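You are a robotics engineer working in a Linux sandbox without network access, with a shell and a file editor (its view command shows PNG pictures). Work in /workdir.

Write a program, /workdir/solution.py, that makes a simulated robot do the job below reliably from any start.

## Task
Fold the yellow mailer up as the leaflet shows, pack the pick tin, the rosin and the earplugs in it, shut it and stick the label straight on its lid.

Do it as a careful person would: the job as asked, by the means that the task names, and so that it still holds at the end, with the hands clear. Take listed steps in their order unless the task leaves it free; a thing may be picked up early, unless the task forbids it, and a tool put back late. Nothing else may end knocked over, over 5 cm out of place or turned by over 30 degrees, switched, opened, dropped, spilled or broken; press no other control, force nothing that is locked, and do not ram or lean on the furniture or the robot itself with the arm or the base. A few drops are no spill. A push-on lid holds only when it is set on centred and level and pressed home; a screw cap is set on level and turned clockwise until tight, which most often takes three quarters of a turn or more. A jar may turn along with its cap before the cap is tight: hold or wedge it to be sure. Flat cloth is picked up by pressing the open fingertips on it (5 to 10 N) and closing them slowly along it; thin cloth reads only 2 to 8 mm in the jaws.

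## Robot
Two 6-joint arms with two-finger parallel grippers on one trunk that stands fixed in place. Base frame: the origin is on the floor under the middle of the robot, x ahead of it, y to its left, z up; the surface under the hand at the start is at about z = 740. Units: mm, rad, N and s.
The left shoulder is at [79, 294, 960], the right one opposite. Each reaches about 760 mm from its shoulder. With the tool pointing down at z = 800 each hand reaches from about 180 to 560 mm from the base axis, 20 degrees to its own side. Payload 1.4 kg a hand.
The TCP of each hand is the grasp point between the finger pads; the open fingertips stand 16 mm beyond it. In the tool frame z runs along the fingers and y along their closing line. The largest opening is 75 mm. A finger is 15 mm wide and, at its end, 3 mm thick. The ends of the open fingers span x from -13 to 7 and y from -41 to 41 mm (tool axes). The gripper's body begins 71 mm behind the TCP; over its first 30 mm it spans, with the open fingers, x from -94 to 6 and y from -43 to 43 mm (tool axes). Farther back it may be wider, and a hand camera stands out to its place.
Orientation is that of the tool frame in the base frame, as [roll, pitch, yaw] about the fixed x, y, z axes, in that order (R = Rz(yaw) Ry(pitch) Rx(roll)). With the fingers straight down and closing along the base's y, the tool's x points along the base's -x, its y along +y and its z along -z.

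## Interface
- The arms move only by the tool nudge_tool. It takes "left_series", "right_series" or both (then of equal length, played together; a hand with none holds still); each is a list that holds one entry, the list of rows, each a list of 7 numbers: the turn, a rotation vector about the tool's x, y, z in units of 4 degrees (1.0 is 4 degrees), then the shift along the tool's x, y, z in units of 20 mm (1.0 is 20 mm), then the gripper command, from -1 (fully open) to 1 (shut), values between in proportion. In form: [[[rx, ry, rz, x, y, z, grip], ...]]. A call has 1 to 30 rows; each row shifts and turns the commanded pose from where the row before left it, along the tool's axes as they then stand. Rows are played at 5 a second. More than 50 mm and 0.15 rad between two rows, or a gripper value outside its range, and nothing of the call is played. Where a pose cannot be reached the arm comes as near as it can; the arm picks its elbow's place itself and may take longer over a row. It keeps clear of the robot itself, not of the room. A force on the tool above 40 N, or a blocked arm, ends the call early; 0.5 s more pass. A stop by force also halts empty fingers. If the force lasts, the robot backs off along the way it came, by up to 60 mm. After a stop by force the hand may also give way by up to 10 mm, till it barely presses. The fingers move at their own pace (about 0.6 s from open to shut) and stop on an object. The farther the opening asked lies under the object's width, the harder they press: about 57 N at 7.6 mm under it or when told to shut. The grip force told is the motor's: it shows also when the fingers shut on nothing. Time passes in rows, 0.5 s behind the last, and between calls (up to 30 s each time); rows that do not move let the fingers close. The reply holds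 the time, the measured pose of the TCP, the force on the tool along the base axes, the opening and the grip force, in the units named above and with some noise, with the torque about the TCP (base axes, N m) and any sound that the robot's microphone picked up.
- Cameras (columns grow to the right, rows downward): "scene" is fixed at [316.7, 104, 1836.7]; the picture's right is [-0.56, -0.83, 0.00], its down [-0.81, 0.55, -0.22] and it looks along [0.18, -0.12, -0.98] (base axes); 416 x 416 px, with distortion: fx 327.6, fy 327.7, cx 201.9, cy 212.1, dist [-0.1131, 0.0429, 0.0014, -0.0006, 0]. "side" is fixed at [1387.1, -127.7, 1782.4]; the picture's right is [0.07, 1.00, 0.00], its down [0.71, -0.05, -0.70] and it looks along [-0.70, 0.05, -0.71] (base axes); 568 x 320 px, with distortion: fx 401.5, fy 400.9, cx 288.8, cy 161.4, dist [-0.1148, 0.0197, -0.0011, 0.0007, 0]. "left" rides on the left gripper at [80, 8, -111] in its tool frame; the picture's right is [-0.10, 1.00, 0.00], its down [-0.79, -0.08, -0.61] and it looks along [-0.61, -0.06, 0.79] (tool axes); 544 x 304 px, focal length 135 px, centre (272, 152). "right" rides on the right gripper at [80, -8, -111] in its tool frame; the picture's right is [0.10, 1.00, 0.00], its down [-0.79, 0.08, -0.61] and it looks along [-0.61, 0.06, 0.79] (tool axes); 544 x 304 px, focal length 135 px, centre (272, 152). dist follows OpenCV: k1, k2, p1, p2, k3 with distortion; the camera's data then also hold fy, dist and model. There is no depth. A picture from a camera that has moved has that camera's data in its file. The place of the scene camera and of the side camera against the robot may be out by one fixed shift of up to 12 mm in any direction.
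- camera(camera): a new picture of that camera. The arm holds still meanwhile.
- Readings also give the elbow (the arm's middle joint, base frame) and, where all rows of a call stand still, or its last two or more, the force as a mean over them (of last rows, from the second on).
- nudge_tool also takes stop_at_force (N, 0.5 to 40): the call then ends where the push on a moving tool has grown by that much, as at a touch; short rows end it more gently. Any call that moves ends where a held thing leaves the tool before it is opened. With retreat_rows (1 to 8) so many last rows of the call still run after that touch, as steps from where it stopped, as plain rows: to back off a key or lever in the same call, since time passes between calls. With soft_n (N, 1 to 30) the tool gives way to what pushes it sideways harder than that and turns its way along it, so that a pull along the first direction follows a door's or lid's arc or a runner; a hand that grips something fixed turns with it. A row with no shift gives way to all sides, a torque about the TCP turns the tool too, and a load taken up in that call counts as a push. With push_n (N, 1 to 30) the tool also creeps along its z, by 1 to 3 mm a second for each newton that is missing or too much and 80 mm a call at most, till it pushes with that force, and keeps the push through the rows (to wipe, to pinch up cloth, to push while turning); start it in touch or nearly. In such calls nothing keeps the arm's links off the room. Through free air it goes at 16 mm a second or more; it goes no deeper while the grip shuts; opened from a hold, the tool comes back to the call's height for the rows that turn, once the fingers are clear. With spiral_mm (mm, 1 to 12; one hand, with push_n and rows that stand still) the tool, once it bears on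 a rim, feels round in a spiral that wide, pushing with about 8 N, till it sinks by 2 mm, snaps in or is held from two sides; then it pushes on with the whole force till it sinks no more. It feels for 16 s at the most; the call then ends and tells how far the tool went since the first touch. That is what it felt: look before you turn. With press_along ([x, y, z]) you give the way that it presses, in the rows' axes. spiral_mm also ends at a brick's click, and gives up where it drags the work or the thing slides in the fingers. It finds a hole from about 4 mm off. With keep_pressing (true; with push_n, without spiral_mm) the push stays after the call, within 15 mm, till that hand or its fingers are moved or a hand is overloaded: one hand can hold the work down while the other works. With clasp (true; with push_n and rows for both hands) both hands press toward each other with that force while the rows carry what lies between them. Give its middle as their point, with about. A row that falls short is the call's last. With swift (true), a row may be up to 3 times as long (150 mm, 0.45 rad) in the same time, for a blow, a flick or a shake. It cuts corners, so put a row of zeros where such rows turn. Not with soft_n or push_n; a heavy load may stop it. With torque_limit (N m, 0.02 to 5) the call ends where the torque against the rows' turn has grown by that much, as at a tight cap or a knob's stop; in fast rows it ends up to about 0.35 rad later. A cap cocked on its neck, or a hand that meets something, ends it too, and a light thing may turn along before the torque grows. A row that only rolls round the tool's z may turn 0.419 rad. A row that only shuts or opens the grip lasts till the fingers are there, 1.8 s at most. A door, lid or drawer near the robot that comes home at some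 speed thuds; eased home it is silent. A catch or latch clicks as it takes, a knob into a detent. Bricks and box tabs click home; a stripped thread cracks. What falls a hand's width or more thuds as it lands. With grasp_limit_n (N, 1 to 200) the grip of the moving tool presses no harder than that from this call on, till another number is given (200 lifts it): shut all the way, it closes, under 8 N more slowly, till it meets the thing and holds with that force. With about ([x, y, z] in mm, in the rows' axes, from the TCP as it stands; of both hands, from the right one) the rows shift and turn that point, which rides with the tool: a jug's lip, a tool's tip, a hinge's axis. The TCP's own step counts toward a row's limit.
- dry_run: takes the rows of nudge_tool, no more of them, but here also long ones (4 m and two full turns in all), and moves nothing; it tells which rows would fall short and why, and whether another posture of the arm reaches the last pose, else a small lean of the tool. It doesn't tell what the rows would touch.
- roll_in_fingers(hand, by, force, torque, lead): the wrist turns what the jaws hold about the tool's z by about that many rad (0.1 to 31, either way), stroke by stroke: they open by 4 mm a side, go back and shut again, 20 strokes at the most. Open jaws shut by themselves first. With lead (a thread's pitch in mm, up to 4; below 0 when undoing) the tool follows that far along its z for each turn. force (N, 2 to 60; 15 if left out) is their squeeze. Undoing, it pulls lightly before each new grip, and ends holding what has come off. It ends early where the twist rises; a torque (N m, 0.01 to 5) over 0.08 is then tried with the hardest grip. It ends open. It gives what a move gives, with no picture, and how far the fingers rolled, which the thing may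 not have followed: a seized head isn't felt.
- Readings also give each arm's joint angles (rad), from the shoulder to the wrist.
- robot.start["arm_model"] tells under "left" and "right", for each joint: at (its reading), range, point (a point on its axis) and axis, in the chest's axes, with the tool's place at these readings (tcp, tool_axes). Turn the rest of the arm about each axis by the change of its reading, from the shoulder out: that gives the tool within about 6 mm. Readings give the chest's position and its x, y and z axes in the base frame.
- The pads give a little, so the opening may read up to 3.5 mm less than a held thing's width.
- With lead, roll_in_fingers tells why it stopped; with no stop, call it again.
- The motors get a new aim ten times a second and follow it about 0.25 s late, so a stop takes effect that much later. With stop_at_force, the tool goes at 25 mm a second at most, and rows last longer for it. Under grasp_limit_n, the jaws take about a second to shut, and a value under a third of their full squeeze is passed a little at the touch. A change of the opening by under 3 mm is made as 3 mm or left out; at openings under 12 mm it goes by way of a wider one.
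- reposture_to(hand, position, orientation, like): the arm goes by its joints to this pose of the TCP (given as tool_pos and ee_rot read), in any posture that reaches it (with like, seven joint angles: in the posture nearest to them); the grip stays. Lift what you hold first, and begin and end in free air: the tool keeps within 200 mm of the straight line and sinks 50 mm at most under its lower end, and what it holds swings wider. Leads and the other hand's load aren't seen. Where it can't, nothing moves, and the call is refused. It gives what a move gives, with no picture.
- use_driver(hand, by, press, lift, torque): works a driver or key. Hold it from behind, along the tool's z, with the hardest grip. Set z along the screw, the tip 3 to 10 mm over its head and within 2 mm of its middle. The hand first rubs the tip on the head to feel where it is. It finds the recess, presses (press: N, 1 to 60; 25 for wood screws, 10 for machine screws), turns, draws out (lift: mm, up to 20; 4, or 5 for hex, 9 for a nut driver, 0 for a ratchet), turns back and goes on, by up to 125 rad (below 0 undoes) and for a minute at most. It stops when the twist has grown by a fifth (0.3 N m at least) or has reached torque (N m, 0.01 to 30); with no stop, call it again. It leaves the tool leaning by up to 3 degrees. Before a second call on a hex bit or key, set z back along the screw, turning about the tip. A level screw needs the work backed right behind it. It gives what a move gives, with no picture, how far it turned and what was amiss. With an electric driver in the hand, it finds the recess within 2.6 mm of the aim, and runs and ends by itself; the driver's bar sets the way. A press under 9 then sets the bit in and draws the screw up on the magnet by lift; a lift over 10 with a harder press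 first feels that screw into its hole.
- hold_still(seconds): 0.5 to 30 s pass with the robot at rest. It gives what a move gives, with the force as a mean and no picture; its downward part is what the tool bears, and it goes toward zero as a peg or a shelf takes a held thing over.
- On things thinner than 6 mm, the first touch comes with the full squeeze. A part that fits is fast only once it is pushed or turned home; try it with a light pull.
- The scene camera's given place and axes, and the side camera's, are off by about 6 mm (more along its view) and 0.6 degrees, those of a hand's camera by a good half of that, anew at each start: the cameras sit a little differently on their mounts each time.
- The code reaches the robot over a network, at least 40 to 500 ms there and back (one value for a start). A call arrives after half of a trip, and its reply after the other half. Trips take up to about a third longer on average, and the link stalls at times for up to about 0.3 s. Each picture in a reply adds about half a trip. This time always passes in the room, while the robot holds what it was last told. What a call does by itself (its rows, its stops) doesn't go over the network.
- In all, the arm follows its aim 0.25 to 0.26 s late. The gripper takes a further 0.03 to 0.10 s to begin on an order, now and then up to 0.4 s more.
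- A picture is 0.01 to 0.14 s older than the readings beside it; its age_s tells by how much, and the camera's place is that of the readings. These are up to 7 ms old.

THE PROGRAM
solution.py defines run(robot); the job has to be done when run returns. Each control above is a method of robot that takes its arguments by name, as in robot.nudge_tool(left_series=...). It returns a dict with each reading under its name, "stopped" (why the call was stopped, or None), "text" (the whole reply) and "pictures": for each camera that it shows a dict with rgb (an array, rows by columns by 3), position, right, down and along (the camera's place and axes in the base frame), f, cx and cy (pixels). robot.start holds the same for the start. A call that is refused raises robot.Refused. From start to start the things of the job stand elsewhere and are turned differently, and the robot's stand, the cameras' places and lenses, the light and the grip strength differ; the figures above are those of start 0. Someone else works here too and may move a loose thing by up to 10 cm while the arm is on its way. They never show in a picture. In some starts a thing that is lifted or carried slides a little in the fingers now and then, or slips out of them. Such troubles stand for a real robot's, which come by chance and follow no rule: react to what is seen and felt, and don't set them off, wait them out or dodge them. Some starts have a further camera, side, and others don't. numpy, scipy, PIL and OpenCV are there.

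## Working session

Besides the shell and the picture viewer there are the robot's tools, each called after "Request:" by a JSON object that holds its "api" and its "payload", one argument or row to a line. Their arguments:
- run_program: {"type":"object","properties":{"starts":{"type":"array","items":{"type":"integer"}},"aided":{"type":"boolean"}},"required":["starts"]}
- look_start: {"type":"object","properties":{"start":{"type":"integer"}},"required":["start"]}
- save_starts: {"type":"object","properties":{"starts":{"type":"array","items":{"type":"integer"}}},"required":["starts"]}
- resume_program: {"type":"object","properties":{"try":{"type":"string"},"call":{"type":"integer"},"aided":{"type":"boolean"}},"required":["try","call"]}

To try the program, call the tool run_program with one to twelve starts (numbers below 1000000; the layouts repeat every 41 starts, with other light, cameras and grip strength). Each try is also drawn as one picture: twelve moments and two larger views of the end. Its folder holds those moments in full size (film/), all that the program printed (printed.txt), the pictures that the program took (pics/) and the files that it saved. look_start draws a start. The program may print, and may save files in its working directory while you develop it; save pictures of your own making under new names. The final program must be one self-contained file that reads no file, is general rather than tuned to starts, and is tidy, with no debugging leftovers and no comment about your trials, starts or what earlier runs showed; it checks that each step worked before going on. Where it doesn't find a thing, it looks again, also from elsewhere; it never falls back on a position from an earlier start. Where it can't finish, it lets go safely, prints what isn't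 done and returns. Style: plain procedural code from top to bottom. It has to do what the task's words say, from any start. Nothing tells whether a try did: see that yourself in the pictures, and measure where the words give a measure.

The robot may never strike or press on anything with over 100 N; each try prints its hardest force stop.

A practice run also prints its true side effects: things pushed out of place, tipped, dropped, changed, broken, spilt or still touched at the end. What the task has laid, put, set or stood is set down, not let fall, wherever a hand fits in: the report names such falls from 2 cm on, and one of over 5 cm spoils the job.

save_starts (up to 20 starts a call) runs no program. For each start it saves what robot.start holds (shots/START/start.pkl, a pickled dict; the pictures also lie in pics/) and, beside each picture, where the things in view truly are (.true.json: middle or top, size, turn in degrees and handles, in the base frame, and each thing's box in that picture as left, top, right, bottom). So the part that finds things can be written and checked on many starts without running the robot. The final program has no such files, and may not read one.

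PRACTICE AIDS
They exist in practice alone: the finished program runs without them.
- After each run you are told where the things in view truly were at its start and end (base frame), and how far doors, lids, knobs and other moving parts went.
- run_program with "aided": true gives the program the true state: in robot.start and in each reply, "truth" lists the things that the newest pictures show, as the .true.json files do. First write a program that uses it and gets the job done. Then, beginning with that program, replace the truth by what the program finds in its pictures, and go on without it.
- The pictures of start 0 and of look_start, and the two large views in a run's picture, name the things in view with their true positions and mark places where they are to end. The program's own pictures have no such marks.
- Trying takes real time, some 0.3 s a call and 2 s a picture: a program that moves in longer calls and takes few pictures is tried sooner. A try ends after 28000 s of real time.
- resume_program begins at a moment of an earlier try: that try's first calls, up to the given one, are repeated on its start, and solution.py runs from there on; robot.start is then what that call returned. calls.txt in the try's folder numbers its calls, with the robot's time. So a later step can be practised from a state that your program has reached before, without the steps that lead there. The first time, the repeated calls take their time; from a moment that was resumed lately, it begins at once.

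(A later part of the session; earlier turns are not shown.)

Request:
{"api": "run_program", "payload": {
  "starts": [144,145,148,142,133,160,128,158],
  "aided": true
}}

```text
start 144: the program ran to its end; ended at 1617 s after 834 calls; force stops 0; side effects: none; picture: runs/101_start144/film.png
truly, at the start (base frame, mm): yellow mailer middle [444.0, -87.0, 741.0], turned -115.0 degrees; pick tin middle [351.0, 246.0, 748.0], turned -75.0 degrees; yellow mailer inside top [447.0, -89.0, 743.0], turned -115.0 degrees; rosin middle [576.0, 243.0, 748.0], turned -173.0 degrees; earplugs middle [465.0, 221.0, 748.0], turned -82.0 degrees; label middle [427.0, -486.0, 815.0], turned -101.0 degrees; yellow mailer right outer wall middle [385.0, -214.0, 741.0], turned to -0.0 degrees (shut 90.0, open 0.0); yellow mailer right wall top middle [368.0, -251.0, 741.0], turned to 0.0 degrees (shut 90.0, open 0.0); yellow mailer right inner wall middle [351.0, -287.0, 741.0], turned to 0.0 degrees (shut 90.0, open 0.0); yellow mailer right front ear middle [305.0, -162.0, 741.0], turned to -0.0 degrees (shut 90.0, open 0.0); yellow mailer right back ear middle [476.0, -242.0, 741.0], turned to 0.0 degrees (shut 90.0, open 0.0); yellow mailer front wall middle [357.0, -47.0, 741.0], turned to 0.0 degrees (shut 90.0, open 0.0); yellow mailer back wall middle [531.0, -127.0, 741.0], turned to -0.0 degrees (shut 90.0, open 0.0); yellow mailer right lid wing middle [566.0, -276.0, 741.0], turned to 0.0 degrees (shut 90.0, open 0.0); yellow mailer lid middle [617.0, -167.0, 741.0], turned to -0.0 degrees (shut 90.0, open 0.0); label feeder middle [464.0, -494.0, 777.0], turned -101.0 degrees
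truly, at the end (base frame, mm): yellow mailer middle [385.0, -32.0, 741.0], turned -68.0 degrees; yellow mailer inside top [388.0, -30.0, 743.0], turned -68.0 degrees; rosin middle [373.0, 8.0, 751.0], turned -160.0 degrees; earplugs middle [406.0, -43.0, 768.0], turned 18.0 degrees; label middle [394.0, -49.0, 815.0], turned -68.0 degrees; yellow mailer right wall top middle [423.0, -124.0, 815.0], turned to 93.0 degrees (shut 90.0, open 0.0); yellow mailer left wall top middle [347.0, 61.0, 816.0], turned to 79.6 degrees (shut 90.0, open 0.0); yellow mailer right front ear middle [392.0, -137.0, 777.0], turned to 89.5 degrees (shut 90.0, open 0.0); yellow mailer left back ear middle [377.0, 73.0, 777.0], turned to 89.5 degrees (shut 90.0, open 0.0); yellow mailer right outer wall middle [424.0, -128.0, 779.0], turned to 89.6 degrees (shut 90.0, open 0.0); yellow mailer right lid wing middle [421.0, -117.0, 786.0], turned to 89.2 degrees (shut 90.0, open 0.0); yellow mailer right inner wall middle [421.0, -121.0, 779.0], turned to 86.4 degrees (shut 90.0, open 0.0); yellow mailer left outer wall middle [346.0, 64.0, 779.0], turned to 89.7 degrees (shut 90.0, open 0.0); yellow mailer left lid wing middle [352.0, 55.0, 786.0], turned to 89.2 degrees (shut 90.0, open 0.0); yellow mailer left inner wall middle [348.0, 58.0, 780.0], turned to 99.8 degrees (shut 90.0, open 0.0); yellow mailer right back ear middle [452.0, -112.0, 777.0], turned to 89.5 degrees (shut 90.0, open 0.0)
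truly, parts that move: yellow mailer right outer wall turns from 90 (shut) to 0 (open) degrees: -0 at the start, -0 to 90.4 on the way, 89.6 at the end; yellow mailer right wall top turns from 90 (shut) to 0 (open) degrees: 0 at the start, -2.5 to 93.3 on the way, 93 at the end; yellow mailer right inner wall turns from 90 (shut) to 0 (open) degrees: 0 at the start, -0.2 to 140.8 on the way, 86.4 at the end; yellow mailer right front ear turns from 90 (shut) to 0 (open) degrees: -0 at the start, -22.8 to 146 on the way, 89.5 at the end; yellow mailer right back ear turns from 90 (shut) to 0 (open) degrees: 0 at the start, -11 to 155.2 on the way, 89.5 at the end; yellow mailer front wall turns from 90 (shut) to 0 (open) degrees: 0 at the start, -0.2 to 141.4 on the way, 89.4 at the end; yellow mailer back wall turns from 90 (shut) to 0 (open) degrees: -0 at the start, -0.3 to 141.3 on the way, 90.9 at the end; yellow mailer right lid wing turns from 90 (shut) to 0 (open) degrees: 0 at the start, 0 to 157.7 on the way, 89.2 at the end

start 145: the program ran to its end; ended at 1783 s after 742 calls; force stops 0; side effects: none; picture: runs/101_start145/film.png
truly, at the start (base frame, mm): yellow mailer middle [402.0, -88.0, 741.0], turned -89.0 degrees; pick tin middle [314.0, 307.0, 748.0], turned -103.0 degrees; yellow mailer inside top [406.0, -88.0, 743.0], turned -89.0 degrees; rosin middle [522.0, 300.0, 748.0], turned 20.0 degrees; earplugs middle [409.0, 286.0, 748.0], turned -73.0 degrees; label middle [388.0, -455.0, 815.0], turned -80.0 degrees; yellow mailer front wall middle [306.0, -90.0, 741.0], turned to 0.0 degrees (shut 90.0, open 0.0); yellow mailer right front ear middle [310.0, -216.0, 741.0], turned to -0.0 degrees (shut 90.0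, open 0.0); yellow mailer left inner wall middle [398.0, 133.0, 741.0], turned to 0.0 degrees (shut 90.0, open 0.0); yellow mailer right outer wall middle [405.0, -228.0, 741.0], turned to -0.0 degrees (shut 90.0, open 0.0); yellow mailer left wall top middle [399.0, 93.0, 741.0], turned to 0.0 degrees (shut 90.0, open 0.0); yellow mailer right wall top middle [406.0, -269.0, 741.0], turned to 0.0 degrees (shut 90.0, open 0.0); yellow mailer left front ear middle [305.0, 37.0, 741.0], turned to -0.0 degrees (shut 90.0, open 0.0); yellow mailer left outer wall middle [400.0, 53.0, 741.0], turned to -0.0 degrees (shut 90.0, open 0.0); yellow mailer back wall middle [498.0, -86.0, 741.0], turned to -0.0 degrees (shut 90.0, open 0.0); yellow mailer right inner wall middle [406.0, -308.0, 741.0], turned to 0.0 degrees (shut 90.0, open 0.0)
truly, at the end (base frame, mm): yellow mailer middle [384.0, -28.0, 741.0], turned -70.0 degrees; yellow mailer inside top [388.0, -27.0, 743.0], turned -70.0 degrees; rosin middle [375.0, 3.0, 751.0], turned 20.0 degrees; earplugs middle [405.0, -45.0, 768.0], turned 19.0 degrees; label middle [392.0, -48.0, 815.0], turned -70.0 degrees; yellow mailer left wall top middle [350.0, 66.0, 816.0], turned to 78.4 degrees (shut 90.0, open 0.0); yellow mailer right wall top middle [419.0, -122.0, 816.0], turned to 82.4 degrees (shut 90.0, open 0.0); yellow mailer right front ear middle [388.0, -134.0, 777.0], turned to 89.5 degrees (shut 90.0, open 0.0); yellow mailer left back ear middle [379.0, 77.0, 777.0], turned to 89.6 degrees (shut 90.0, open 0.0); yellow mailer right outer wall middle [420.0, -126.0, 779.0], turned to 89.7 degrees (shut 90.0, open 0.0); yellow mailer left outer wall middle [348.0, 69.0, 779.0], turned to 89.7 degrees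 (shut 90.0, open 0.0); yellow mailer left lid wing middle [354.0, 58.0, 786.0], turned to 90.3 degrees (shut 90.0, open 0.0); yellow mailer right lid wing middle [418.0, -115.0, 786.0], turned to 89.2 degrees (shut 90.0, open 0.0); yellow mailer left inner wall middle [351.0, 62.0, 780.0], turned to 100.9 degrees (shut 90.0, open 0.0); yellow mailer right inner wall middle [417.0, -119.0, 780.0], turned to 97.0 degrees (shut 90.0, open 0.0); yellow mailer left front ear middle [319.0, 54.0, 777.0], turned to 89.5 degrees (shut 90.0, open 0.0)
truly, parts that move: yellow mailer front wall turns from 90 (shut) to 0 (open) degrees: 0 at the start, 0 to 142.3 on the way, 89.4 at the end; yellow mailer right front ear turns from 90 (shut) to 0 (open) degrees: -0 at the start, -23.6 to 146.1 on the way, 89.5 at the end; yellow mailer left inner wall turns from 90 (shut) to 0 (open) degrees: 0 at the start, 0 to 130.7 on the way, 100.9 at the end; yellow mailer right outer wall turns from 90 (shut) to 0 (open) degrees: -0 at the start, -0 to 90.4 on the way, 89.7 at the end; yellow mailer left wall top turns from 90 (shut) to 0 (open) degrees: 0 at the start, -2.6 to 79.3 on the way, 78.4 at the end; yellow mailer right wall top turns from 90 (shut) to 0 (open) degrees: 0 at the start, -2.7 to 82.9 on the way, 82.4 at the end; yellow mailer left front ear turns from 90 (shut) to 0 (open) degrees: -0 at the start, -1.2 to 144.1 on the way, 89.5 at the end; yellow mailer left outer wall turns from 90 (shut) to 0 (open) degrees: -0 at the start, -0 to 92.4 on the way, 89.7 at the end

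start 148: the program ran to its end; ended at 1475 s after 763 calls; force stops 1, the hardest at 40 N; side effects: none; picture: runs/101_start148/film.png
truly, at the start (base frame, mm): yellow mailer middle [334.0, 12.0, 741.0], turned -72.0 degrees; pick tin middle [254.0, 331.0, 748.0], turned -79.0 degrees; yellow mailer inside top [337.0, 14.0, 743.0], turned -72.0 degrees; rosin middle [505.0, 393.0, 748.0], turned 156.0 degrees; earplugs middle [370.0, 334.0, 748.0], turned -104.0 degrees; label middle [342.0, -406.0, 815.0], turned -87.0 degrees; yellow mailer front wall middle [243.0, -18.0, 741.0], turned to 0.0 degrees (shut 90.0, open 0.0); yellow mailer right front ear middle [284.0, -138.0, 741.0], turned to -0.0 degrees (shut 90.0, open 0.0); yellow mailer right outer wall middle [378.0, -121.0, 741.0], turned to -0.0 degrees (shut 90.0, open 0.0); yellow mailer right wall top middle [391.0, -159.0, 741.0], turned to 0.0 degrees (shut 90.0, open 0.0); yellow mailer left front ear middle [204.0, 102.0, 741.0], turned to -0.0 degrees (shut 90.0, open 0.0); yellow mailer back wall middle [425.0, 43.0, 741.0], turned to -0.0 degrees (shut 90.0, open 0.0); yellow mailer right back ear middle [463.0, -78.0, 741.0], turned to 0.0 degrees (shut 90.0, open 0.0); yellow mailer left inner wall middle [264.0, 222.0, 741.0], turned to 0.0 degrees (shut 90.0, open 0.0); yellow mailer left outer wall middle [289.0, 146.0, 741.0], turned to -0.0 degrees (shut 90.0, open 0.0); yellow mailer right inner wall middle [403.0, -197.0, 741.0], turned to 0.0 degrees (shut 90.0, open 0.0)
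truly, at the end (base frame, mm): yellow mailer middle [383.0, -17.0, 741.0], turned -64.0 degrees; pick tin middle [404.0, -38.0, 751.0], turned 26.0 degrees; yellow mailer inside top [386.0, -15.0, 743.0], turned -64.0 degrees; rosin middle [376.0, 20.0, 751.0], turned -154.0 degrees; earplugs middle [397.0, -34.0, 768.0], turned -154.0 degrees; label middle [398.0, -41.0, 815.0], turned -64.0 degrees; yellow mailer right wall top middle [427.0, -106.0, 816.0], turned to 83.8 degrees (shut 90.0, open 0.0); yellow mailer left wall top middle [338.0, 73.0, 816.0], turned to 85.7 degrees (shut 90.0, open 0.0); yellow mailer right front ear middle [398.0, -121.0, 777.0], turned to 89.5 degrees (shut 90.0, open 0.0); yellow mailer left back ear middle [367.0, 87.0, 777.0], turned to 89.5 degrees (shut 90.0, open 0.0); yellow mailer right outer wall middle [429.0, -109.0, 779.0], turned to 89.7 degrees (shut 90.0, open 0.0); yellow mailer left outer wall middle [337.0, 76.0, 779.0], turned to 89.6 degrees (shut 90.0, open 0.0); yellow mailer left lid wing middle [344.0, 66.0, 786.0], turned to 92.1 degrees (shut 90.0, open 0.0); yellow mailer right inner wall middle [426.0, -103.0, 780.0], turned to 95.7 degrees (shut 90.0, open 0.0); yellow mailer right lid wing middle [424.0, -97.0, 786.0], turned to 94.1 degrees (shut 90.0, open 0.0); yellow mailer left inner wall middle [340.0, 70.0, 780.0], turned to 93.7 degrees (shut 90.0, open 0.0)
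truly, parts that move: yellow mailer front wall turns from 90 (shut) to 0 (open) degrees: 0 at the start, 0 to 140.7 on the way, 89.4 at the end; yellow mailer right front ear turns from 90 (shut) to 0 (open) degrees: -0 at the start, -23.5 to 141.5 on the way, 89.5 at the end; yellow mailer right outer wall turns from 90 (shut) to 0 (open) degrees: -0 at the start, -0.9 to 90.4 on the way, 89.7 at the end; yellow mailer right wall top turns from 90 (shut) to 0 (open) degrees: 0 at the start, -2.7 to 83.9 on the way, 83.8 at the end; yellow mailer left front ear turns from 90 (shut) to 0 (open) degrees: -0 at the start, -1.2 to 144.8 on the way, 89.5 at the end; yellow mailer back wall turns from 90 (shut) to 0 (open) degrees: -0 at the start, -0.2 to 141.5 on the way, 91 at the end; yellow mailer right back ear turns from 90 (shut) to 0 (open) degrees: 0 at the start, -1.2 to 154.8 on the way, 89.5 at the end; yellow mailer left inner wall turns from 90 (shut) to 0 (open) degrees: 0 at the start, 0 to 127.1 on the way, 93.7 at the end

start 142: the program ran to its end; ended at 1623 s after 892 calls; force stops 0; side effects: none; picture: runs/101_start142/film.png
truly, at the start (base frame, mm): yellow mailer middle [372.0, 39.0, 741.0], turned -117.0 degrees; pick tin middle [282.0, 346.0, 748.0], turned -72.0 degrees; yellow mailer inside top [376.0, 37.0, 743.0], turned -117.0 degrees; rosin middle [502.0, 444.0, 748.0], turned 179.0 degrees; earplugs middle [382.0, 408.0, 748.0], turned -92.0 degrees; label middle [358.0, -331.0, 815.0], turned -78.0 degrees; yellow mailer right front ear middle [231.0, -32.0, 741.0], turned to -0.0 degrees (shut 90.0, open 0.0); yellow mailer right outer wall middle [309.0, -87.0, 741.0], turned to -0.0 degrees (shut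 90.0, open 0.0); yellow mailer right wall top middle [291.0, -123.0, 741.0], turned to 0.0 degrees (shut 90.0, open 0.0); yellow mailer right inner wall middle [273.0, -158.0, 741.0], turned to 0.0 degrees (shut 90.0, open 0.0); yellow mailer front wall middle [287.0, 82.0, 741.0], turned to 0.0 degrees (shut 90.0, open 0.0); yellow mailer left front ear middle [345.0, 194.0, 741.0], turned to -0.0 degrees (shut 90.0, open 0.0); yellow mailer right back ear middle [400.0, -117.0, 741.0], turned to 0.0 degrees (shut 90.0, open 0.0); yellow mailer left inner wall middle [472.0, 236.0, 741.0], turned to 0.0 degrees (shut 90.0, open 0.0); yellow mailer left wall top middle [454.0, 200.0, 741.0], turned to 0.0 degrees (shut 90.0, open 0.0); yellow mailer back wall middle [458.0, -5.0, 741.0], turned to -0.0 degrees (shut 90.0, open 0.0)
truly, at the end (base frame, mm): yellow mailer middle [386.0, -13.0, 741.0], turned -68.0 degrees; pick tin middle [403.0, -35.0, 751.0], turned 21.0 degrees; yellow mailer inside top [389.0, -12.0, 743.0], turned -68.0 degrees; rosin middle [382.0, 24.0, 751.0], turned -158.0 degrees; label middle [388.0, -38.0, 815.0], turned -68.0 degrees; yellow mailer left wall top middle [348.0, 80.0, 816.0], turned to 87.3 degrees (shut 90.0, open 0.0); yellow mailer right wall top middle [423.0, -106.0, 816.0], turned to 81.5 degrees (shut 90.0, open 0.0); label feeder middle [395.0, -323.0, 777.0], turned -78.0 degrees; yellow mailer right front ear middle [393.0, -118.0, 777.0], turned to 89.5 degrees (shut 90.0, open 0.0); yellow mailer left back ear middle [377.0, 92.0, 777.0], turned to 89.5 degrees (shut 90.0, open 0.0); yellow mailer right outer wall middle [425.0, -109.0, 779.0], turned to 89.7 degrees (shut 90.0, open 0.0); yellow mailer left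 outer wall middle [346.0, 83.0, 779.0], turned to 89.6 degrees (shut 90.0, open 0.0); yellow mailer left lid wing middle [352.0, 73.0, 786.0], turned to 89.8 degrees (shut 90.0, open 0.0); yellow mailer right lid wing middle [421.0, -97.0, 786.0], turned to 92.0 degrees (shut 90.0, open 0.0); yellow mailer right inner wall middle [422.0, -102.0, 780.0], turned to 97.9 degrees (shut 90.0, open 0.0); yellow mailer left inner wall middle [349.0, 76.0, 779.0], turned to 92.2 degrees (shut 90.0, open 0.0)
truly, parts that move: yellow mailer right front ear turns from 90 (shut) to 0 (open) degrees: -0 at the start, -23 to 141.1 on the way, 89.5 at the end; yellow mailer right outer wall turns from 90 (shut) to 0 (open) degrees: -0 at the start, -0 to 90.4 on the way, 89.7 at the end; yellow mailer right wall top turns from 90 (shut) to 0 (open) degrees: 0 at the start, -0.9 to 81.6 on the way, 81.5 at the end; yellow mailer right inner wall turns from 90 (shut) to 0 (open) degrees: 0 at the start, 0 to 138.1 on the way, 97.9 at the end; yellow mailer front wall turns from 90 (shut) to 0 (open) degrees: 0 at the start, 0 to 142.4 on the way, 89.3 at the end; yellow mailer left front ear turns from 90 (shut) to 0 (open) degrees: -0 at the start, -1.2 to 146.9 on the way, 89.5 at the end; yellow mailer right back ear turns from 90 (shut) to 0 (open) degrees: 0 at the start, -1.1 to 148.6 on the way, 89.5 at the end; yellow mailer left inner wall turns from 90 (shut) to 0 (open) degrees: 0 at the start, 0 to 132.6 on the way, 92.2 at the end
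packing the rosin: the fingers do not hold the rosin

start 133: the program ran to its end; ended at 1906 s after 908 calls; force stops 0; side effects: none; picture: runs/101_start133/film.png
truly, at the start (base frame, mm): yellow mailer middle [307.0, -142.0, 741.0], turned -112.0 degrees; pick tin middle [220.0, 281.0, 748.0], turned -74.0 degrees; yellow mailer inside top [311.0, -143.0, 743.0], turned -112.0 degrees; rosin middle [422.0, 276.0, 748.0], turned -66.0 degrees; earplugs middle [327.0, 264.0, 748.0], turned -73.0 degrees; label middle [334.0, -427.0, 815.0], turned -56.0 degrees; yellow mailer left inner wall middle [391.0, 62.0, 741.0], turned to 0.0 degrees (shut 90.0, open 0.0); yellow mailer left front ear middle [268.0, 11.0, 741.0], turned to -0.0 degrees (shut 90.0, open 0.0); yellow mailer left wall top middle [376.0, 25.0, 741.0], turned to 0.0 degrees (shut 90.0, open 0.0); yellow mailer front wall middle [219.0, -105.0, 741.0], turned to 0.0 degrees (shut 90.0, open 0.0); yellow mailer back wall middle [396.0, -178.0, 741.0], turned to -0.0 degrees (shut 90.0, open 0.0); yellow mailer left outer wall middle [361.0, -12.0, 741.0], turned to -0.0 degrees (shut 90.0, open 0.0); yellow mailer left back ear middle [443.0, -61.0, 741.0], turned to 0.0 degrees (shut 90.0, open 0.0); yellow mailer right outer wall middle [253.0, -272.0, 741.0], turned to -0.0 degrees (shut 90.0, open 0.0); yellow mailer right front ear middle [171.0, -222.0, 741.0], turned to -0.0 degrees (shut 90.0, open 0.0); yellow mailer right back ear middle [346.0, -295.0, 741.0], turned to 0.0 degrees (shut 90.0, open 0.0)
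truly, at the end (base frame, mm): yellow mailer middle [385.0, -27.0, 741.0], turned -67.0 degrees; pick tin middle [404.0, -50.0, 751.0], turned 22.0 degrees; yellow mailer inside top [389.0, -25.0, 743.0], turned -67.0 degrees; rosin middle [383.0, 10.0, 751.0], turned 22.0 degrees; earplugs middle [410.0, -40.0, 768.0], turned 21.0 degrees; label middle [396.0, -46.0, 817.0], turned -67.0 degrees; yellow mailer right wall top middle [425.0, -119.0, 816.0], turned to 86.3 degrees (shut 90.0, open 0.0); yellow mailer left wall top middle [345.0, 65.0, 816.0], turned to 86.3 degrees (shut 90.0, open 0.0); yellow mailer right front ear middle [395.0, -132.0, 777.0], turned to 89.5 degrees (shut 90.0, open 0.0); yellow mailer left back ear middle [375.0, 78.0, 777.0], turned to 89.5 degrees (shut 90.0, open 0.0); yellow mailer right outer wall middle [426.0, -122.0, 779.0], turned to 89.6 degrees (shut 90.0, open 0.0); yellow mailer right lid wing middle [422.0, -110.0, 788.0], turned to 93.0 degrees (shut 90.0, open 0.0); yellow mailer left outer wall middle [344.0, 68.0, 779.0], turned to 89.6 degrees (shut 90.0, open 0.0); yellow mailer left lid wing middle [350.0, 57.0, 788.0], turned to 93.0 degrees (shut 90.0, open 0.0); yellow mailer right inner wall middle [423.0, -115.0, 779.0], turned to 93.1 degrees (shut 90.0, open 0.0); yellow mailer left inner wall middle [347.0, 62.0, 779.0], turned to 93.1 degrees (shut 90.0, open 0.0)
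truly, parts that move: yellow mailer left inner wall turns from 90 (shut) to 0 (open) degrees: 0 at the start, 0 to 131.3 on the way, 93.1 at the end; yellow mailer left front ear turns from 90 (shut) to 0 (open) degrees: -0 at the start, -1.2 to 142.2 on the way, 89.5 at the end; yellow mailer left wall top turns from 90 (shut) to 0 (open) degrees: 0 at the start, -2.8 to 88.5 on the way, 86.3 at the end; yellow mailer front wall turns from 90 (shut) to 0 (open) degrees: 0 at the start, 0 to 142.8 on the way, 89.4 at the end; yellow mailer back wall turns from 90 (shut) to 0 (open) degrees: -0 at the start, -0.2 to 141.4 on the way, 90.9 at the end; yellow mailer left outer wall turns from 90 (shut) to 0 (open) degrees: -0 at the start, -0 to 91.6 on the way, 89.6 at the end; yellow mailer left back ear turns from 90 (shut) to 0 (open) degrees: 0 at the start, -9.3 to 150.3 on the way, 89.5 at the end; yellow mailer right outer wall turns from 90 (shut) to 0 (open) degrees: -0 at the start, -0.5 to 90.4 on the way, 89.6 at the end

start 160: the program ran to its end; ended at 1922 s after 831 calls; force stops 0; side effects: none; picture: runs/101_start160/film.png
truly, at the start (base frame, mm): yellow mailer middle [301.0, -33.0, 741.0], turned -100.0 degrees; pick tin middle [218.0, 243.0, 748.0], turned -98.0 degrees; yellow mailer inside top [304.0, -34.0, 743.0], turned -100.0 degrees; rosin middle [449.0, 275.0, 748.0], turned -176.0 degrees; earplugs middle [328.0, 312.0, 748.0], turned -103.0 degrees; label middle [304.0, -417.0, 815.0], turned -76.0 degrees; yellow mailer right outer wall middle [275.0, -171.0, 741.0], turned to -0.0 degrees (shut 90.0, open 0.0); yellow mailer right back ear middle [371.0, -175.0, 741.0], turned to 0.0 degrees (shut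 90.0, open 0.0); yellow mailer back wall middle [395.0, -50.0, 741.0], turned to -0.0 degrees (shut 90.0, open 0.0); yellow mailer right wall top middle [268.0, -211.0, 741.0], turned to 0.0 degrees (shut 90.0, open 0.0); yellow mailer right front ear middle [185.0, -141.0, 741.0], turned to -0.0 degrees (shut 90.0, open 0.0); yellow mailer front wall middle [206.0, -16.0, 741.0], turned to 0.0 degrees (shut 90.0, open 0.0); yellow mailer right inner wall middle [261.0, -250.0, 741.0], turned to 0.0 degrees (shut 90.0, open 0.0); yellow mailer right lid wing middle [466.0, -185.0, 741.0], turned to 0.0 degrees (shut 90.0, open 0.0); yellow mailer lid middle [488.0, -67.0, 741.0], turned to -0.0 degrees (shut 90.0, open 0.0); yellow mailer left back ear middle [416.0, 74.0, 741.0], turned to 0.0 degrees (shut 90.0, open 0.0)
truly, at the end (base frame, mm): yellow mailer middle [391.0, -18.0, 741.0], turned -68.0 degrees; pick tin middle [409.0, -44.0, 751.0], turned 21.0 degrees; yellow mailer inside top [394.0, -17.0, 743.0], turned -68.0 degrees; earplugs middle [402.0, -35.0, 768.0], turned -160.0 degrees; label middle [396.0, -40.0, 815.0], turned -69.0 degrees; yellow mailer left wall top middle [353.0, 75.0, 816.0], turned to 84.7 degrees (shut 90.0, open 0.0); yellow mailer right wall top middle [428.0, -111.0, 816.0], turned to 81.2 degrees (shut 90.0, open 0.0); yellow mailer left back ear middle [383.0, 87.0, 777.0], turned to 89.5 degrees (shut 90.0, open 0.0); yellow mailer right front ear middle [397.0, -123.0, 777.0], turned to 89.5 degrees (shut 90.0, open 0.0); yellow mailer left outer wall middle [352.0, 78.0, 779.0], turned to 89.7 degrees (shut 90.0, open 0.0); yellow mailer left lid wing middle [358.0, 68.0, 786.0], turned to 89.2 degrees (shut 90.0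, open 0.0); yellow mailer left inner wall middle [355.0, 71.0, 780.0], turned to 94.7 degrees (shut 90.0, open 0.0); yellow mailer right outer wall middle [429.0, -114.0, 779.0], turned to 89.7 degrees (shut 90.0, open 0.0); yellow mailer right inner wall middle [427.0, -108.0, 780.0], turned to 98.2 degrees (shut 90.0, open 0.0); yellow mailer right lid wing middle [426.0, -102.0, 786.0], turned to 92.4 degrees (shut 90.0, open 0.0); yellow mailer left front ear middle [323.0, 62.0, 777.0], turned to 89.5 degrees (shut 90.0, open 0.0)
truly, parts that move: yellow mailer right outer wall turns from 90 (shut) to 0 (open) degrees: -0 at the start, -3.4 to 90.4 on the way, 89.7 at the end; yellow mailer right back ear turns from 90 (shut) to 0 (open) degrees: 0 at the start, -12.1 to 145.9 on the way, 89.5 at the end; yellow mailer back wall turns from 90 (shut) to 0 (open) degrees: -0 at the start, -0.4 to 141.8 on the way, 90.8 at the end; yellow mailer right wall top turns from 90 (shut) to 0 (open) degrees: 0 at the start, -2.6 to 81.4 on the way, 81.2 at the end; yellow mailer right front ear turns from 90 (shut) to 0 (open) degrees: -0 at the start, -25.1 to 148.7 on the way, 89.5 at the end; yellow mailer front wall turns from 90 (shut) to 0 (open) degrees: 0 at the start, 0 to 140.2 on the way, 89.4 at the end; yellow mailer right inner wall turns from 90 (shut) to 0 (open) degrees: 0 at the start, -0.2 to 136.9 on the way, 98.2 at the end; yellow mailer right lid wing turns from 90 (shut) to 0 (open) degrees: 0 at the start, 0 to 154.9 on the way, 92.4 at the end
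packing the rosin: the fingers do not hold the rosin
packing the rosin: the fingers do not hold the rosin

start 128: the program ran to its end; ended at 1603 s after 747 calls; force stops 0; side effects: none; picture: runs/101_start128/film.png
truly, at the start (base frame, mm): yellow mailer middle [372.0, -95.0, 741.0], turned -97.0 degrees; pick tin middle [273.0, 215.0, 748.0], turned -95.0 degrees; yellow mailer inside top [376.0, -95.0, 743.0], turned -97.0 degrees; rosin middle [497.0, 245.0, 748.0], turned -30.0 degrees; earplugs middle [360.0, 230.0, 748.0], turned -86.0 degrees; label middle [372.0, -469.0, 815.0], turned -77.0 degrees; yellow mailer front wall middle [277.0, -83.0, 741.0], turned to 0.0 degrees (shut 90.0, open 0.0); yellow mailer right front ear middle [262.0, -209.0, 741.0], turned to -0.0 degrees (shut 90.0, open 0.0); yellow mailer right outer wall middle [354.0, -234.0, 741.0], turned to -0.0 degrees (shut 90.0, open 0.0); yellow mailer right wall top middle [349.0, -274.0, 741.0], turned to 0.0 degrees (shut 90.0, open 0.0); yellow mailer right inner wall middle [344.0, -314.0, 741.0], turned to 0.0 degrees (shut 90.0, open 0.0); yellow mailer back wall middle [467.0, -107.0, 741.0], turned to -0.0 degrees (shut 90.0, open 0.0); yellow mailer right back ear middle [450.0, -232.0, 741.0], turned to 0.0 degrees (shut 90.0, open 0.0); yellow mailer left front ear middle [293.0, 42.0, 741.0], turned to -0.0 degrees (shut 90.0, open 0.0); yellow mailer left outer wall middle [389.0, 44.0, 741.0], turned to -0.0 degrees (shut 90.0, open 0.0); yellow mailer left back ear middle [481.0, 19.0, 741.0], turned to 0.0 degrees (shut 90.0, open 0.0)
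truly, at the end (base frame, mm): yellow mailer middle [380.0, -30.0, 741.0], turned -67.0 degrees; pick tin middle [398.0, -53.0, 751.0], turned 23.0 degrees; yellow mailer inside top [384.0, -29.0, 743.0], turned -67.0 degrees; rosin middle [376.0, 5.0, 751.0], turned 22.0 degrees; earplugs middle [403.0, -42.0, 768.0], turned 21.0 degrees; label middle [391.0, -50.0, 815.0], turned -67.0 degrees; yellow mailer right wall top middle [420.0, -122.0, 816.0], turned to 81.5 degrees (shut 90.0, open 0.0); yellow mailer left wall top middle [341.0, 62.0, 816.0], turned to 88.7 degrees (shut 90.0, open 0.0); yellow mailer right front ear middle [390.0, -135.0, 777.0], turned to 89.5 degrees (shut 90.0, open 0.0); yellow mailer left back ear middle [370.0, 74.0, 777.0], turned to 89.5 degrees (shut 90.0, open 0.0); yellow mailer right outer wall middle [421.0, -125.0, 779.0], turned to 89.7 degrees (shut 90.0, open 0.0); yellow mailer right inner wall middle [418.0, -119.0, 780.0], turned to 97.9 degrees (shut 90.0, open 0.0); yellow mailer right lid wing middle [418.0, -113.0, 786.0], turned to 92.4 degrees (shut 90.0, open 0.0); yellow mailer left outer wall middle [339.0, 65.0, 779.0], turned to 89.6 degrees (shut 90.0, open 0.0); yellow mailer left lid wing middle [345.0, 55.0, 786.0], turned to 89.2 degrees (shut 90.0, open 0.0); yellow mailer left inner wall middle [342.0, 58.0, 779.0], turned to 90.8 degrees (shut 90.0, open 0.0)
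truly, parts that move: yellow mailer front wall turns from 90 (shut) to 0 (open) degrees: 0 at the start, 0 to 142.2 on the way, 89.4 at the end; yellow mailer right front ear turns from 90 (shut) to 0 (open) degrees: -0 at the start, -23.9 to 147.9 on the way, 89.5 at the end; yellow mailer right outer wall turns from 90 (shut) to 0 (open) degrees: -0 at the start, -3.3 to 90.4 on the way, 89.7 at the end; yellow mailer right wall top turns from 90 (shut) to 0 (open) degrees: 0 at the start, -2.6 to 81.7 on the way, 81.5 at the end; yellow mailer right inner wall turns from 90 (shut) to 0 (open) degrees: 0 at the start, -0.1 to 138.8 on the way, 97.9 at the end; yellow mailer back wall turns from 90 (shut) to 0 (open) degrees: -0 at the start, -0 to 142.2 on the way, 90.8 at the end; yellow mailer right back ear turns from 90 (shut) to 0 (open) degrees: 0 at the start, -12.8 to 150.4 on the way, 89.5 at the end; yellow mailer left front ear turns from 90 (shut) to 0 (open) degrees: -0 at the start, -1.2 to 145.7 on the way, 89.5 at the end

start 158: the program ran to its end; ended at 1644 s after 811 calls; force stops 0; side effects: none; picture: runs/101_start158/film.png
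truly, at the start (base frame, mm): yellow mailer middle [311.0, -190.0, 741.0], turned -66.0 degrees; pick tin middle [197.0, 212.0, 748.0], turned -103.0 degrees; yellow mailer inside top [314.0, -188.0, 743.0], turned -66.0 degrees; rosin middle [437.0, 150.0, 748.0], turned 160.0 degrees; earplugs middle [334.0, 168.0, 748.0], turned -64.0 degrees; label middle [287.0, -540.0, 815.0], turned -64.0 degrees; yellow mailer left inner wall middle [220.0, 12.0, 741.0], turned to 0.0 degrees (shut 90.0, open 0.0); yellow mailer left wall top middle [236.0, -25.0, 741.0], turned to 0.0 degrees (shut 90.0, open 0.0); yellow mailer right front ear middle [276.0, -344.0, 741.0], turned to -0.0 degrees (shut 90.0, open 0.0); yellow mailer front wall middle [223.0, -229.0, 741.0], turned to 0.0 degrees (shut 90.0, open 0.0); yellow mailer left outer wall middle [253.0, -61.0, 741.0], turned to -0.0 degrees (shut 90.0, open 0.0); yellow mailer right outer wall middle [368.0, -318.0, 741.0], turned to -0.0 degrees (shut 90.0, open 0.0); yellow mailer left back ear middle [345.0, -35.0, 741.0], turned to 0.0 degrees (shut 90.0, open 0.0); yellow mailer right wall top middle [385.0, -354.0, 741.0], turned to 0.0 degrees (shut 90.0, open 0.0); yellow mailer right back ear middle [449.0, -266.0, 741.0], turned to 0.0 degrees (shut 90.0, open 0.0); yellow mailer back wall middle [398.0, -150.0, 741.0], turned to -0.0 degrees (shut 90.0, open 0.0)
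truly, at the end (base frame, mm): yellow mailer middle [378.0, -31.0, 741.0], turned -65.0 degrees; pick tin middle [391.0, -54.0, 751.0], turned 24.0 degrees; yellow mailer inside top [382.0, -30.0, 743.0], turned -65.0 degrees; rosin middle [370.0, 9.0, 751.0], turned -156.0 degrees; earplugs middle [398.0, -42.0, 768.0], turned 24.0 degrees; label middle [390.0, -49.0, 815.0], turned -65.0 degrees; yellow mailer right wall top middle [421.0, -122.0, 816.0], turned to 89.1 degrees (shut 90.0, open 0.0); yellow mailer left wall top middle [336.0, 59.0, 816.0], turned to 81.1 degrees (shut 90.0, open 0.0); yellow mailer right front ear middle [391.0, -136.0, 777.0], turned to 89.5 degrees (shut 90.0, open 0.0); yellow mailer left back ear middle [364.0, 73.0, 777.0], turned to 89.5 degrees (shut 90.0, open 0.0); yellow mailer right outer wall middle [422.0, -125.0, 779.0], turned to 89.6 degrees (shut 90.0, open 0.0); yellow mailer right lid wing middle [418.0, -113.0, 786.0], turned to 91.6 degrees (shut 90.0, open 0.0); yellow mailer right inner wall middle [419.0, -119.0, 779.0], turned to 90.3 degrees (shut 90.0, open 0.0); yellow mailer left outer wall middle [334.0, 62.0, 779.0], turned to 89.7 degrees (shut 90.0, open 0.0); yellow mailer left lid wing middle [340.0, 53.0, 786.0], turned to 89.2 degrees (shut 90.0, open 0.0); yellow mailer left inner wall middle [337.0, 56.0, 780.0], turned to 98.3 degrees (shut 90.0, open 0.0)
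truly, parts that move: yellow mailer left inner wall turns from 90 (shut) to 0 (open) degrees: 0 at the start, 0 to 129.6 on the way, 98.3 at the end; yellow mailer left wall top turns from 90 (shut) to 0 (open) degrees: 0 at the start, -2.6 to 82.6 on the way, 81.1 at the end; yellow mailer right front ear turns from 90 (shut) to 0 (open) degrees: -0 at the start, -25.4 to 147.1 on the way, 89.5 at the end; yellow mailer front wall turns from 90 (shut) to 0 (open) degrees: 0 at the start, 0 to 141.8 on the way, 89.4 at the end; yellow mailer left outer wall turns from 90 (shut) to 0 (open) degrees: -0 at the start, -0 to 90.6 on the way, 89.7 at the end; yellow mailer right outer wall turns from 90 (shut) to 0 (open) degrees: -0 at the start, -2.4 to 90.4 on the way, 89.6 at the end; yellow mailer left back ear turns from 90 (shut) to 0 (open) degrees: 0 at the start, -12.2 to 141 on the way, 89.5 at the end; yellow mailer right wall top turns from 90 (shut) to 0 (open) degrees: 0 at the start, -2.6 to 90.2 on the way, 89.1 at the end
```

```bash
cd /workdir; cp final.py solution.py; grep -a -A3 "wing" runs/101_start144/out.txt | cut -c1-220| tail -30; for s in 142 160 148; do echo == $s; grep -a -B3 -A3 "MSG\|  !" runs/101_start$s/out.txt | cut -c1-220; done; cat src/50_pack.py
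```

```text
== 679 t1315 r1859 folding the left wing
   T (387,14,-0.7) front89 back89 LFE90 LBE90 LW88 LO90 LR80 LI100 RFE90 RBE90 RO90 RR93 RI86  | 0.8 LR+10 LI-10
== 700 t1366 r1960 folding the right wing
   T (385,13,-0.7) front89 back90 LFE90 LBE90 LW88 LO90 LR80 LI100 RFE90 RBE90 RW94 RO90 RR93 RI86  | 0.8 x+3 LR+10 LI-10
== 722 t1419 r2048 shutting the lid
   T (403,10,3.3) front89 back91 lid91 tuck88 LFE90 LBE90 LW89 LO90 LR80 LI100 RFE90 RBE90 RW89 RO90 RR93 RI86  | 0.8 x+3 y+4 tuck+8 LR+10 LI-10
== 142
== 477 t838 r1175 folding the left side
   T (403,70,0.5) front85 back81 LFE87 LBE85 LW-14 LO49 LI33 RFE84 RBE88  | 0.6 
== 498 t887 r1248 folding the left side
  ! 523 attempt:82>fold_side:438>latch:411  ['heard: click, click']
   T (403,71,-0.5) front88 back87 LFE90 LBE90 LW-14 LO90 LR89 LI91 RFE84 RBE88  | 0.7 front-9
== 537 t964 r1381 folding the right side
   T (403,71,-0.5) front88 back88 LFE90 LBE90 LW-14 LO90 LR89 LI91 RFE84 RBE88 RI50  | 0.8 front-10
== 561 t1015 r1459 folding the right side
   T (402,70,-0.5) front88 back88 LFE90 LBE90 LW-14 LO90 LR89 LI91 RFE85 RBE88 RO48 RI34  | 0.7 front-6
== 581 t1065 r1531 folding the right side
  ! 601 attempt:82>fold_side:438>latch:416  ['heard: click, click']
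   T (403,71,-0.5) front89 back89 LFE90 LBE90 LW-14 LO90 LR89 LI91 RFE90 RBE90 RO90 RR82 RI98  | 0.8 RFE-9 RR+8 RI-9
== 614 t1141 r1655 stage pack_items
   T (385,11,0.5) front89 back89 LFE90 LBE90 LW-14 LO90 LR87 LI92 RFE90 RBE90 RO90 RR82 RI98  | 0.8 RFE-9 RR+8 RI-8
--
   in box pick tin [8.1, -27.3, 11.0] tilt 0 seen True
== 653 t1208 r1724 packing the rosin
   saw rosin [538.0, 427.0] yaw -3 err [-2.5, 2.7] -0.1
  MSG packing the rosin: the fingers do not hold the rosin
   T (385,11,0.5) front89 back89 LFE90 LBE90 LW-14 LO90 LR87 LI92 RFE90 RBE90 RO90 RR82 RI98  | 0.9 RFE-9 RR+8 RI-8
== 674 t1235 r1749 packing the rosin
   saw rosin [530.0, 426.0] yaw -4 err [-3.6, 2.7] 0.1
== 160
== 398 t925 r1224 folding the left side
   T (408,-4,1.2) front84 back81 LFE86 LBE86 LW-13 LO48 LI36 RFE88 RBE87  | 0.8 y+3
== 420 t983 r1313 folding the left side
  ! 448 attempt:82>fold_side:438>latch:416  ['heard: click, click']
   T (409,-4,1.2) front88 back87 LFE90 LBE90 LW-13 LO90 LR86 LI93 RFE88 RBE87  | 0.8 x+3 y+4
== 461 t1084 r1483 folding the right side
   T (409,-4,1.2) front88 back88 LFE90 LBE90 LW-13 LO90 LR86 LI93 RFE88 RBE87 RI56  | 0.8 y+5
== 485 t1143 r1563 folding the right side
   T (409,-5,1.2) front88 back88 LFE90 LBE90 LW-13 LO90 LR86 LI93 RFE89 RBE87 RO49 RI34  | 0.8 y+6 RR+8
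== 505 t1199 r1651 folding the right side
  ! 524 attempt:82>fold_side:438>latch:416  ['heard: click, click']
   T (411,-5,1.2) front89 back89 LFE90 LBE90 LW-13 LO90 LR86 LI94 RFE90 RBE90 RO90 RR81 RI98  | 0.7 x+3 y+4 RI-14
== 537 t1278 r1764 stage pack_items
   T (384,9,-0.8) front89 back89 LFE90 LBE90 LW-13 LO90 LR85 LI95 RFE90 RBE90 RO90 RR81 RI98  | 0.8 y+5 RR+9 RI-8
--
   in box pick tin [10.0, -25.0, 11.0] tilt 0 seen True
== 572 t1358 r1848 packing the rosin
   saw rosin [542.0, 359.0] yaw 3 err [-3.2, 11.5] 0.3
  MSG packing the rosin: the fingers do not hold the rosin
   T (390,8,-0.8) front89 back89 LFE90 LBE90 LW-13 LO90 LR85 LI95 RFE90 RBE90 RO90 RR81 RI98  | 0.8 y+4 RR+9 RI-8
== 592 t1392 r1881 packing the rosin
   saw rosin [539.0, 359.0] yaw 3 err [-3.3, 11.2] 1.2
  ! 606 attempt:82>pack:138>carry:112 stopped in row 27 (left hand): the held thing left the tool; the commanded pose is now the ['heard: thud']
  MSG packing the rosin: the fingers do not hold the rosin
   T (390,8,-0.8) front89 back89 LFE90 LBE90 LW-13 LO90 LR85 LI95 RFE90 RBE90 RO90 RR81 RI98  | 0.8 x+3 y+4 RR+9 RI-8
== 617 t1440 r1932 packing the rosin
   saw rosin [366.0, 178.0] yaw 3 err [-5.6, 5.3] 0.4
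== 148
== 377 t716 r1012 folding the left side
   T (402,4,-0.1) front84 back80 LFE86 LBE89 LW-16 LO49 LI35 RFE84 RBE92  | 0.6 x+6
== 398 t779 r1104 folding the left side
  ! 420 attempt:82>fold_side:438>latch:414 stopped in row 8 (right hand): the force on the tool passed its limit at 40 N (the reading []
  ! 434 attempt:82>fold_side:438>latch:410  ['heard: click, click']
   T (407,1,0.9) front88 back87 LFE90 LBE90 LW-16 LO90 LR88 LI92 RFE84 RBE92  | 0.7 x+8 y-3
== 449 t879 r1280 folding the right side
   T (407,1,0.9) front88 back88 LFE90 LBE90 LW-16 LO90 LR88 LI92 RFE84 RBE92 RI55  | 0.8 x+6
== 473 t927 r1355 folding the right side
   T (409,-0,0.9) front88 back88 LFE90 LBE90 LW-16 LO90 LR88 LI92 RFE85 RBE92 RO49 RI34  | 0.8 x+7
== 494 t976 r1435 folding the right side
  ! 512 attempt:82>fold_side:438>latch:416  ['heard: click, click']
   T (411,1,1.9) front89 back89 LFE90 LBE90 LW-16 LO90 LR88 LI92 RFE90 RBE90 RO90 RR84 RI96  | 0.7 x+6 RFE-7 RR+6 RI-8
== 525 t1042 r1539 stage pack_items
   T (380,12,-0.1) front89 back89 LFE90 LBE90 LW-16 LO90 LR86 LI94 RFE90 RBE90 RO90 RR84 RI96  | 0.7 x+7 RFE-7 RR+6


# ---------------------------------------------------------------- packing

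PACKED = {'pick tin': (3, -28, 0), 'rosin': (3, 35, 0), 'earplugs': (3, -20, 16)}   # the earplugs lie on the tin
HELD = vec(-1, 0, 10) - rot_y(28) @ (7, 0, 0)   # an item's middle in the tool frame, a little ahead of the pads


def gap_between(box, other):
    corners = corners_of(box)
    return box_distance(np.linspace(corners, np.roll(corners, -1, axis=0), 12), other).min()


def first_free(hand, ways):
    """The first of these ways to an item that the hand can reach from above."""
    for slack, way in itertools.product((2, 8, SLACK), ways):
        postures = [joints_for(hand, raised(way, by), slack=slack) for by in (0, 70)]
        if all(q is not None for q in postures) and room(hand, postures, ('table', *ITEMS)).min() > 5:
            return way
    raise Mishap('the item lies where it cannot be reached')


def push_item(name, x, y):
    """Slide an item over the table under a fingertip, first sideways and then forward or back."""
    box = seek_item(name)
    top = box.middle + box.size[2] / 2 * UP
    ahead = np.clip((top[0] - 330) / 10, -12, 12)
    ways = [Way(top, tool(0, ahead + tilt, roll)) for tilt, roll in ((0, 0), (10, -25), (15, -40))]
    hold('left', top, first_free('left', ways).rot, 5)
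    missed = where('left').point[2] < top[2] - 8
    for corner in () if missed else (vec(top[0], y, top[2]), vec(x, y, top[2])):
        before, S.arm['left'].holding = S.arm['left'].holding, S.arm['left'].holding._replace(point=corner)
        move('left', S.arm['left'].holding._replace(force=2 * unit(corner - before.point) - 5 * UP), step=10, rest=1)
    let_go('left')
    S.things[name] = box if missed else box._replace(middle=vec(x, y, box.middle[2]))


def make_room():
    """Put the items in a row, out of the blank's way and with room for the fingers between them."""
    def is_handy(name):
        box = S.things[name]
        return (corners_of(box)[:, 1].min() > S.work[1] + 300 and 290 < box.middle[0] < 580
                and all(gap_between(box, S.things[other]) > 18 for other in ITEMS if other != name))

    row = max(S.work[1] + 358, placed(S.mailer, EDGE_PANEL, EDGE_POINT)[:, 1].max() + 65)
    for name in ITEMS:
        seek_item(name)
    for _ in range(9):
        lanes = dict(zip(sorted(ITEMS, key=lambda name: S.things[name].middle[0]), (320, 430, 535)))
        shifts = {name: vec(lanes[name], row) - S.things[name].middle[:2] for name in lanes if not is_handy(name)}
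        shifts = {name: shift for name, shift in shifts.items() if np.hypot(*shift) > 12}
        if not shifts:
            return
        name = max(shifts, key=lambda name: lanes[name] * np.sign(shifts[name][0]))
        push_item(name, lanes[name], row)
        for name in ITEMS:
            seek_item(name)


def item_grip(name, box):
    """A grip across an item with the hand leaning as it must in the box."""
    point = box.middle + (10.5 - box.size[2] / 2) * UP
    fingers = [point + rot_z(box.yaw) @ (0, side * (box.size[1] / 2 + 10), 0) for side in (1, -1)]
    others = [S.things[other] for other in ITEMS if other in S.things and other != name]
    if any(box_distance(np.array(fingers), other).min() < 8 for other in others):
        raise Mishap(f'there is no room for the fingers beside the {name}')
    return first_free('left', [Way(point, tool(wrap(box.yaw + half_turn), 28), tip=HELD) for half_turn in (0, 180)])


def pick_up(name):
    box, width = seek_item(name), ITEMS[name][1]
    try:
        item_grip(name, box)
    except Mishap:
        push_item(name, 370, S.mailer['y'] + 235)
        box = seek_item(name)
    for _ in range(4):
        travel('left', raised(item_grip(name, box), 55), min(OPEN, width + 24), rest=1)
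        settle('left')
        before, (box, exact) = box, find_item(snap('left'), name, box.middle * (1, 1, 0) + TABLE * UP, 40)
        box = S.things[name] = box if exact else seek_item(name)
        if np.linalg.norm(box.middle - before.middle) < 6:
            break
    grip = item_grip(name, box)
    move('left', raised(grip, 25), grip, step=8, rest=1)
    settle('left')
    set_jaws('left', SHUT, rest=6, grasp_limit_n=14)
    del S.things[name]
    S.arm['left'].source = grip
    move('left', raised(grip, 30), step=8, rest=1)
    S.arm['left'].load = [(*(HELD + rot_y(28) @ (x, y * width / 4, 2)), 14)
                          for x in (-36, -12, 12, 36) for y in (-1, 1)]


def check_held(name):
    if abs(opening('left') - ITEMS[name][1] + 1) > 4.5:
        S.arm['left'].load = []
        S.fallen.add(name)
        raise Mishap(f'the fingers do not hold the {name}')


def carry(over):
    """Take the item to this place over the box: level and low as far as the side wall, where the arm can do that."""
    start, beside = where('left', HELD), over._replace(point=spot(-25, 175, 42))
    twist = to_vector(over.rot @ start.rot.T)
    ways = [Way(start.point + share * (beside.point - start.point),
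                from_vector(min(1, 1.6 * share) * twist) @ start.rot, tip=HELD) for share in np.linspace(0.1, 1, 10)]
    ways += [raised(beside, 62), over._replace(point=over.point + along(-25, 30)), over]
    postures = [*itertools.accumulate(ways, lambda q, way: q if q is None else joints_for('left', way, q, 10),
                                      initial=S.arm['left'].goal)]
    if all(q is not None for q in postures) and room('left', postures, ITEMS).min() > 0:
        move('left', *ways, step=22, rest=1)
    else:
        travel('left', over, rest=1)


def place_of(name):
    x, y, z = PACKED[name]
    return Way(spot(x, y, CARD + z + 10.5), facing('left', 0, 28), tip=HELD)


def set_down(name, place):
    """Lower an item into the box and move it up to the back wall, so that the tuck flap has room in front."""
    end = place._replace(point=place.point + along(9, 0))
    move('left', raised(place, 8), step=10)
    move('left', raised(place, 4), raised(end, 3), raised(end, 0, down=1.5), step=3, rest=2)
    check_held(name)
    set_jaws('left', ITEMS[name][1] + 12, grasp_limit_n=200)
    S.arm['left'].load = []
    S.fallen.discard(name)
    move('left', raised(end, 8), raised(place, 25), raised(place, 95 - PACKED[name][2]), step=12)


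def pack(name):
    if not S.arm['left'].load:
        pick_up(name)
    check_held(name)
    carry(raised(place_of(name), 92 - PACKED[name][2]))
    settle('left')
    check_held(name)
    set_down(name, place_of(name))


def seen_in_box(view, name):
    """The points of a 3 mm grid between the walls at which the view shows the item, whichever side is up."""
    grid = np.stack(np.meshgrid(np.arange(-54, 55, 3), np.arange(-90, 91, 3)), axis=-1)
    points = spot(0, 0, CARD + PACKED[name][2] + ITEMS[name][2]) + grid @ (along(1, 0), along(0, 1))
    item = ~foreign(view, name) & ((view.rgb.max(axis=2) > 55) | (tint(view, name) > 0.8))
    seen = (sample(item, project(view, points)) > 0.5).astype(np.uint8)
    return grid[cv2.morphologyEx(seen, cv2.MORPH_OPEN, np.ones((5, 5))) > 0]


def lies_in_box(name):
    area = max(9 * len(seen_in_box(view, name)) for view in S.views)
    return not S.arm['left'].load and area > ITEMS[name][0] * ITEMS[name][1] / 4


def put_right(name):
    """Take an item that has slipped into the box again, and set it down in its place."""
    points = seen_in_box(look('left', Way(spot(-12, -40, 95), facing('left', -90, 10))), name)
    if len(points) < 100:
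        raise Mishap(f'the view from above does not show the {name}')
    (x, y), width = points.mean(axis=0), ITEMS[name][1]
    below = list(PACKED)[:list(PACKED).index(name)]
    z = 16 * any(abs(y - PACKED[other][1]) < (ITEMS[other][1] + width) / 2 for other in below)
    grip = place_of(name)._replace(point=spot(np.clip(x, -2, 5), np.clip(y, -52, 52), CARD + z + 10.5))
    travel('left', raised(grip, 92 - z), width + 18, rest=1)
    move('left', raised(grip, 30), step=12, rest=1)
    settle('left')
    move('left', grip, step=6, rest=1)
    set_jaws('left', SHUT, rest=6, grasp_limit_n=14)
    check_held(name)
    place = place_of(name)._replace(tip=HELD + rot_y(28) @ (np.clip(-2 - x, 0, 8), 0, 0))
    clear = max(z, 16 * bool(below)) + 6
    move('left', raised(grip, clear - z), raised(place, clear - PACKED[name][2]), step=5, rest=1)
    set_down(name, place)
```

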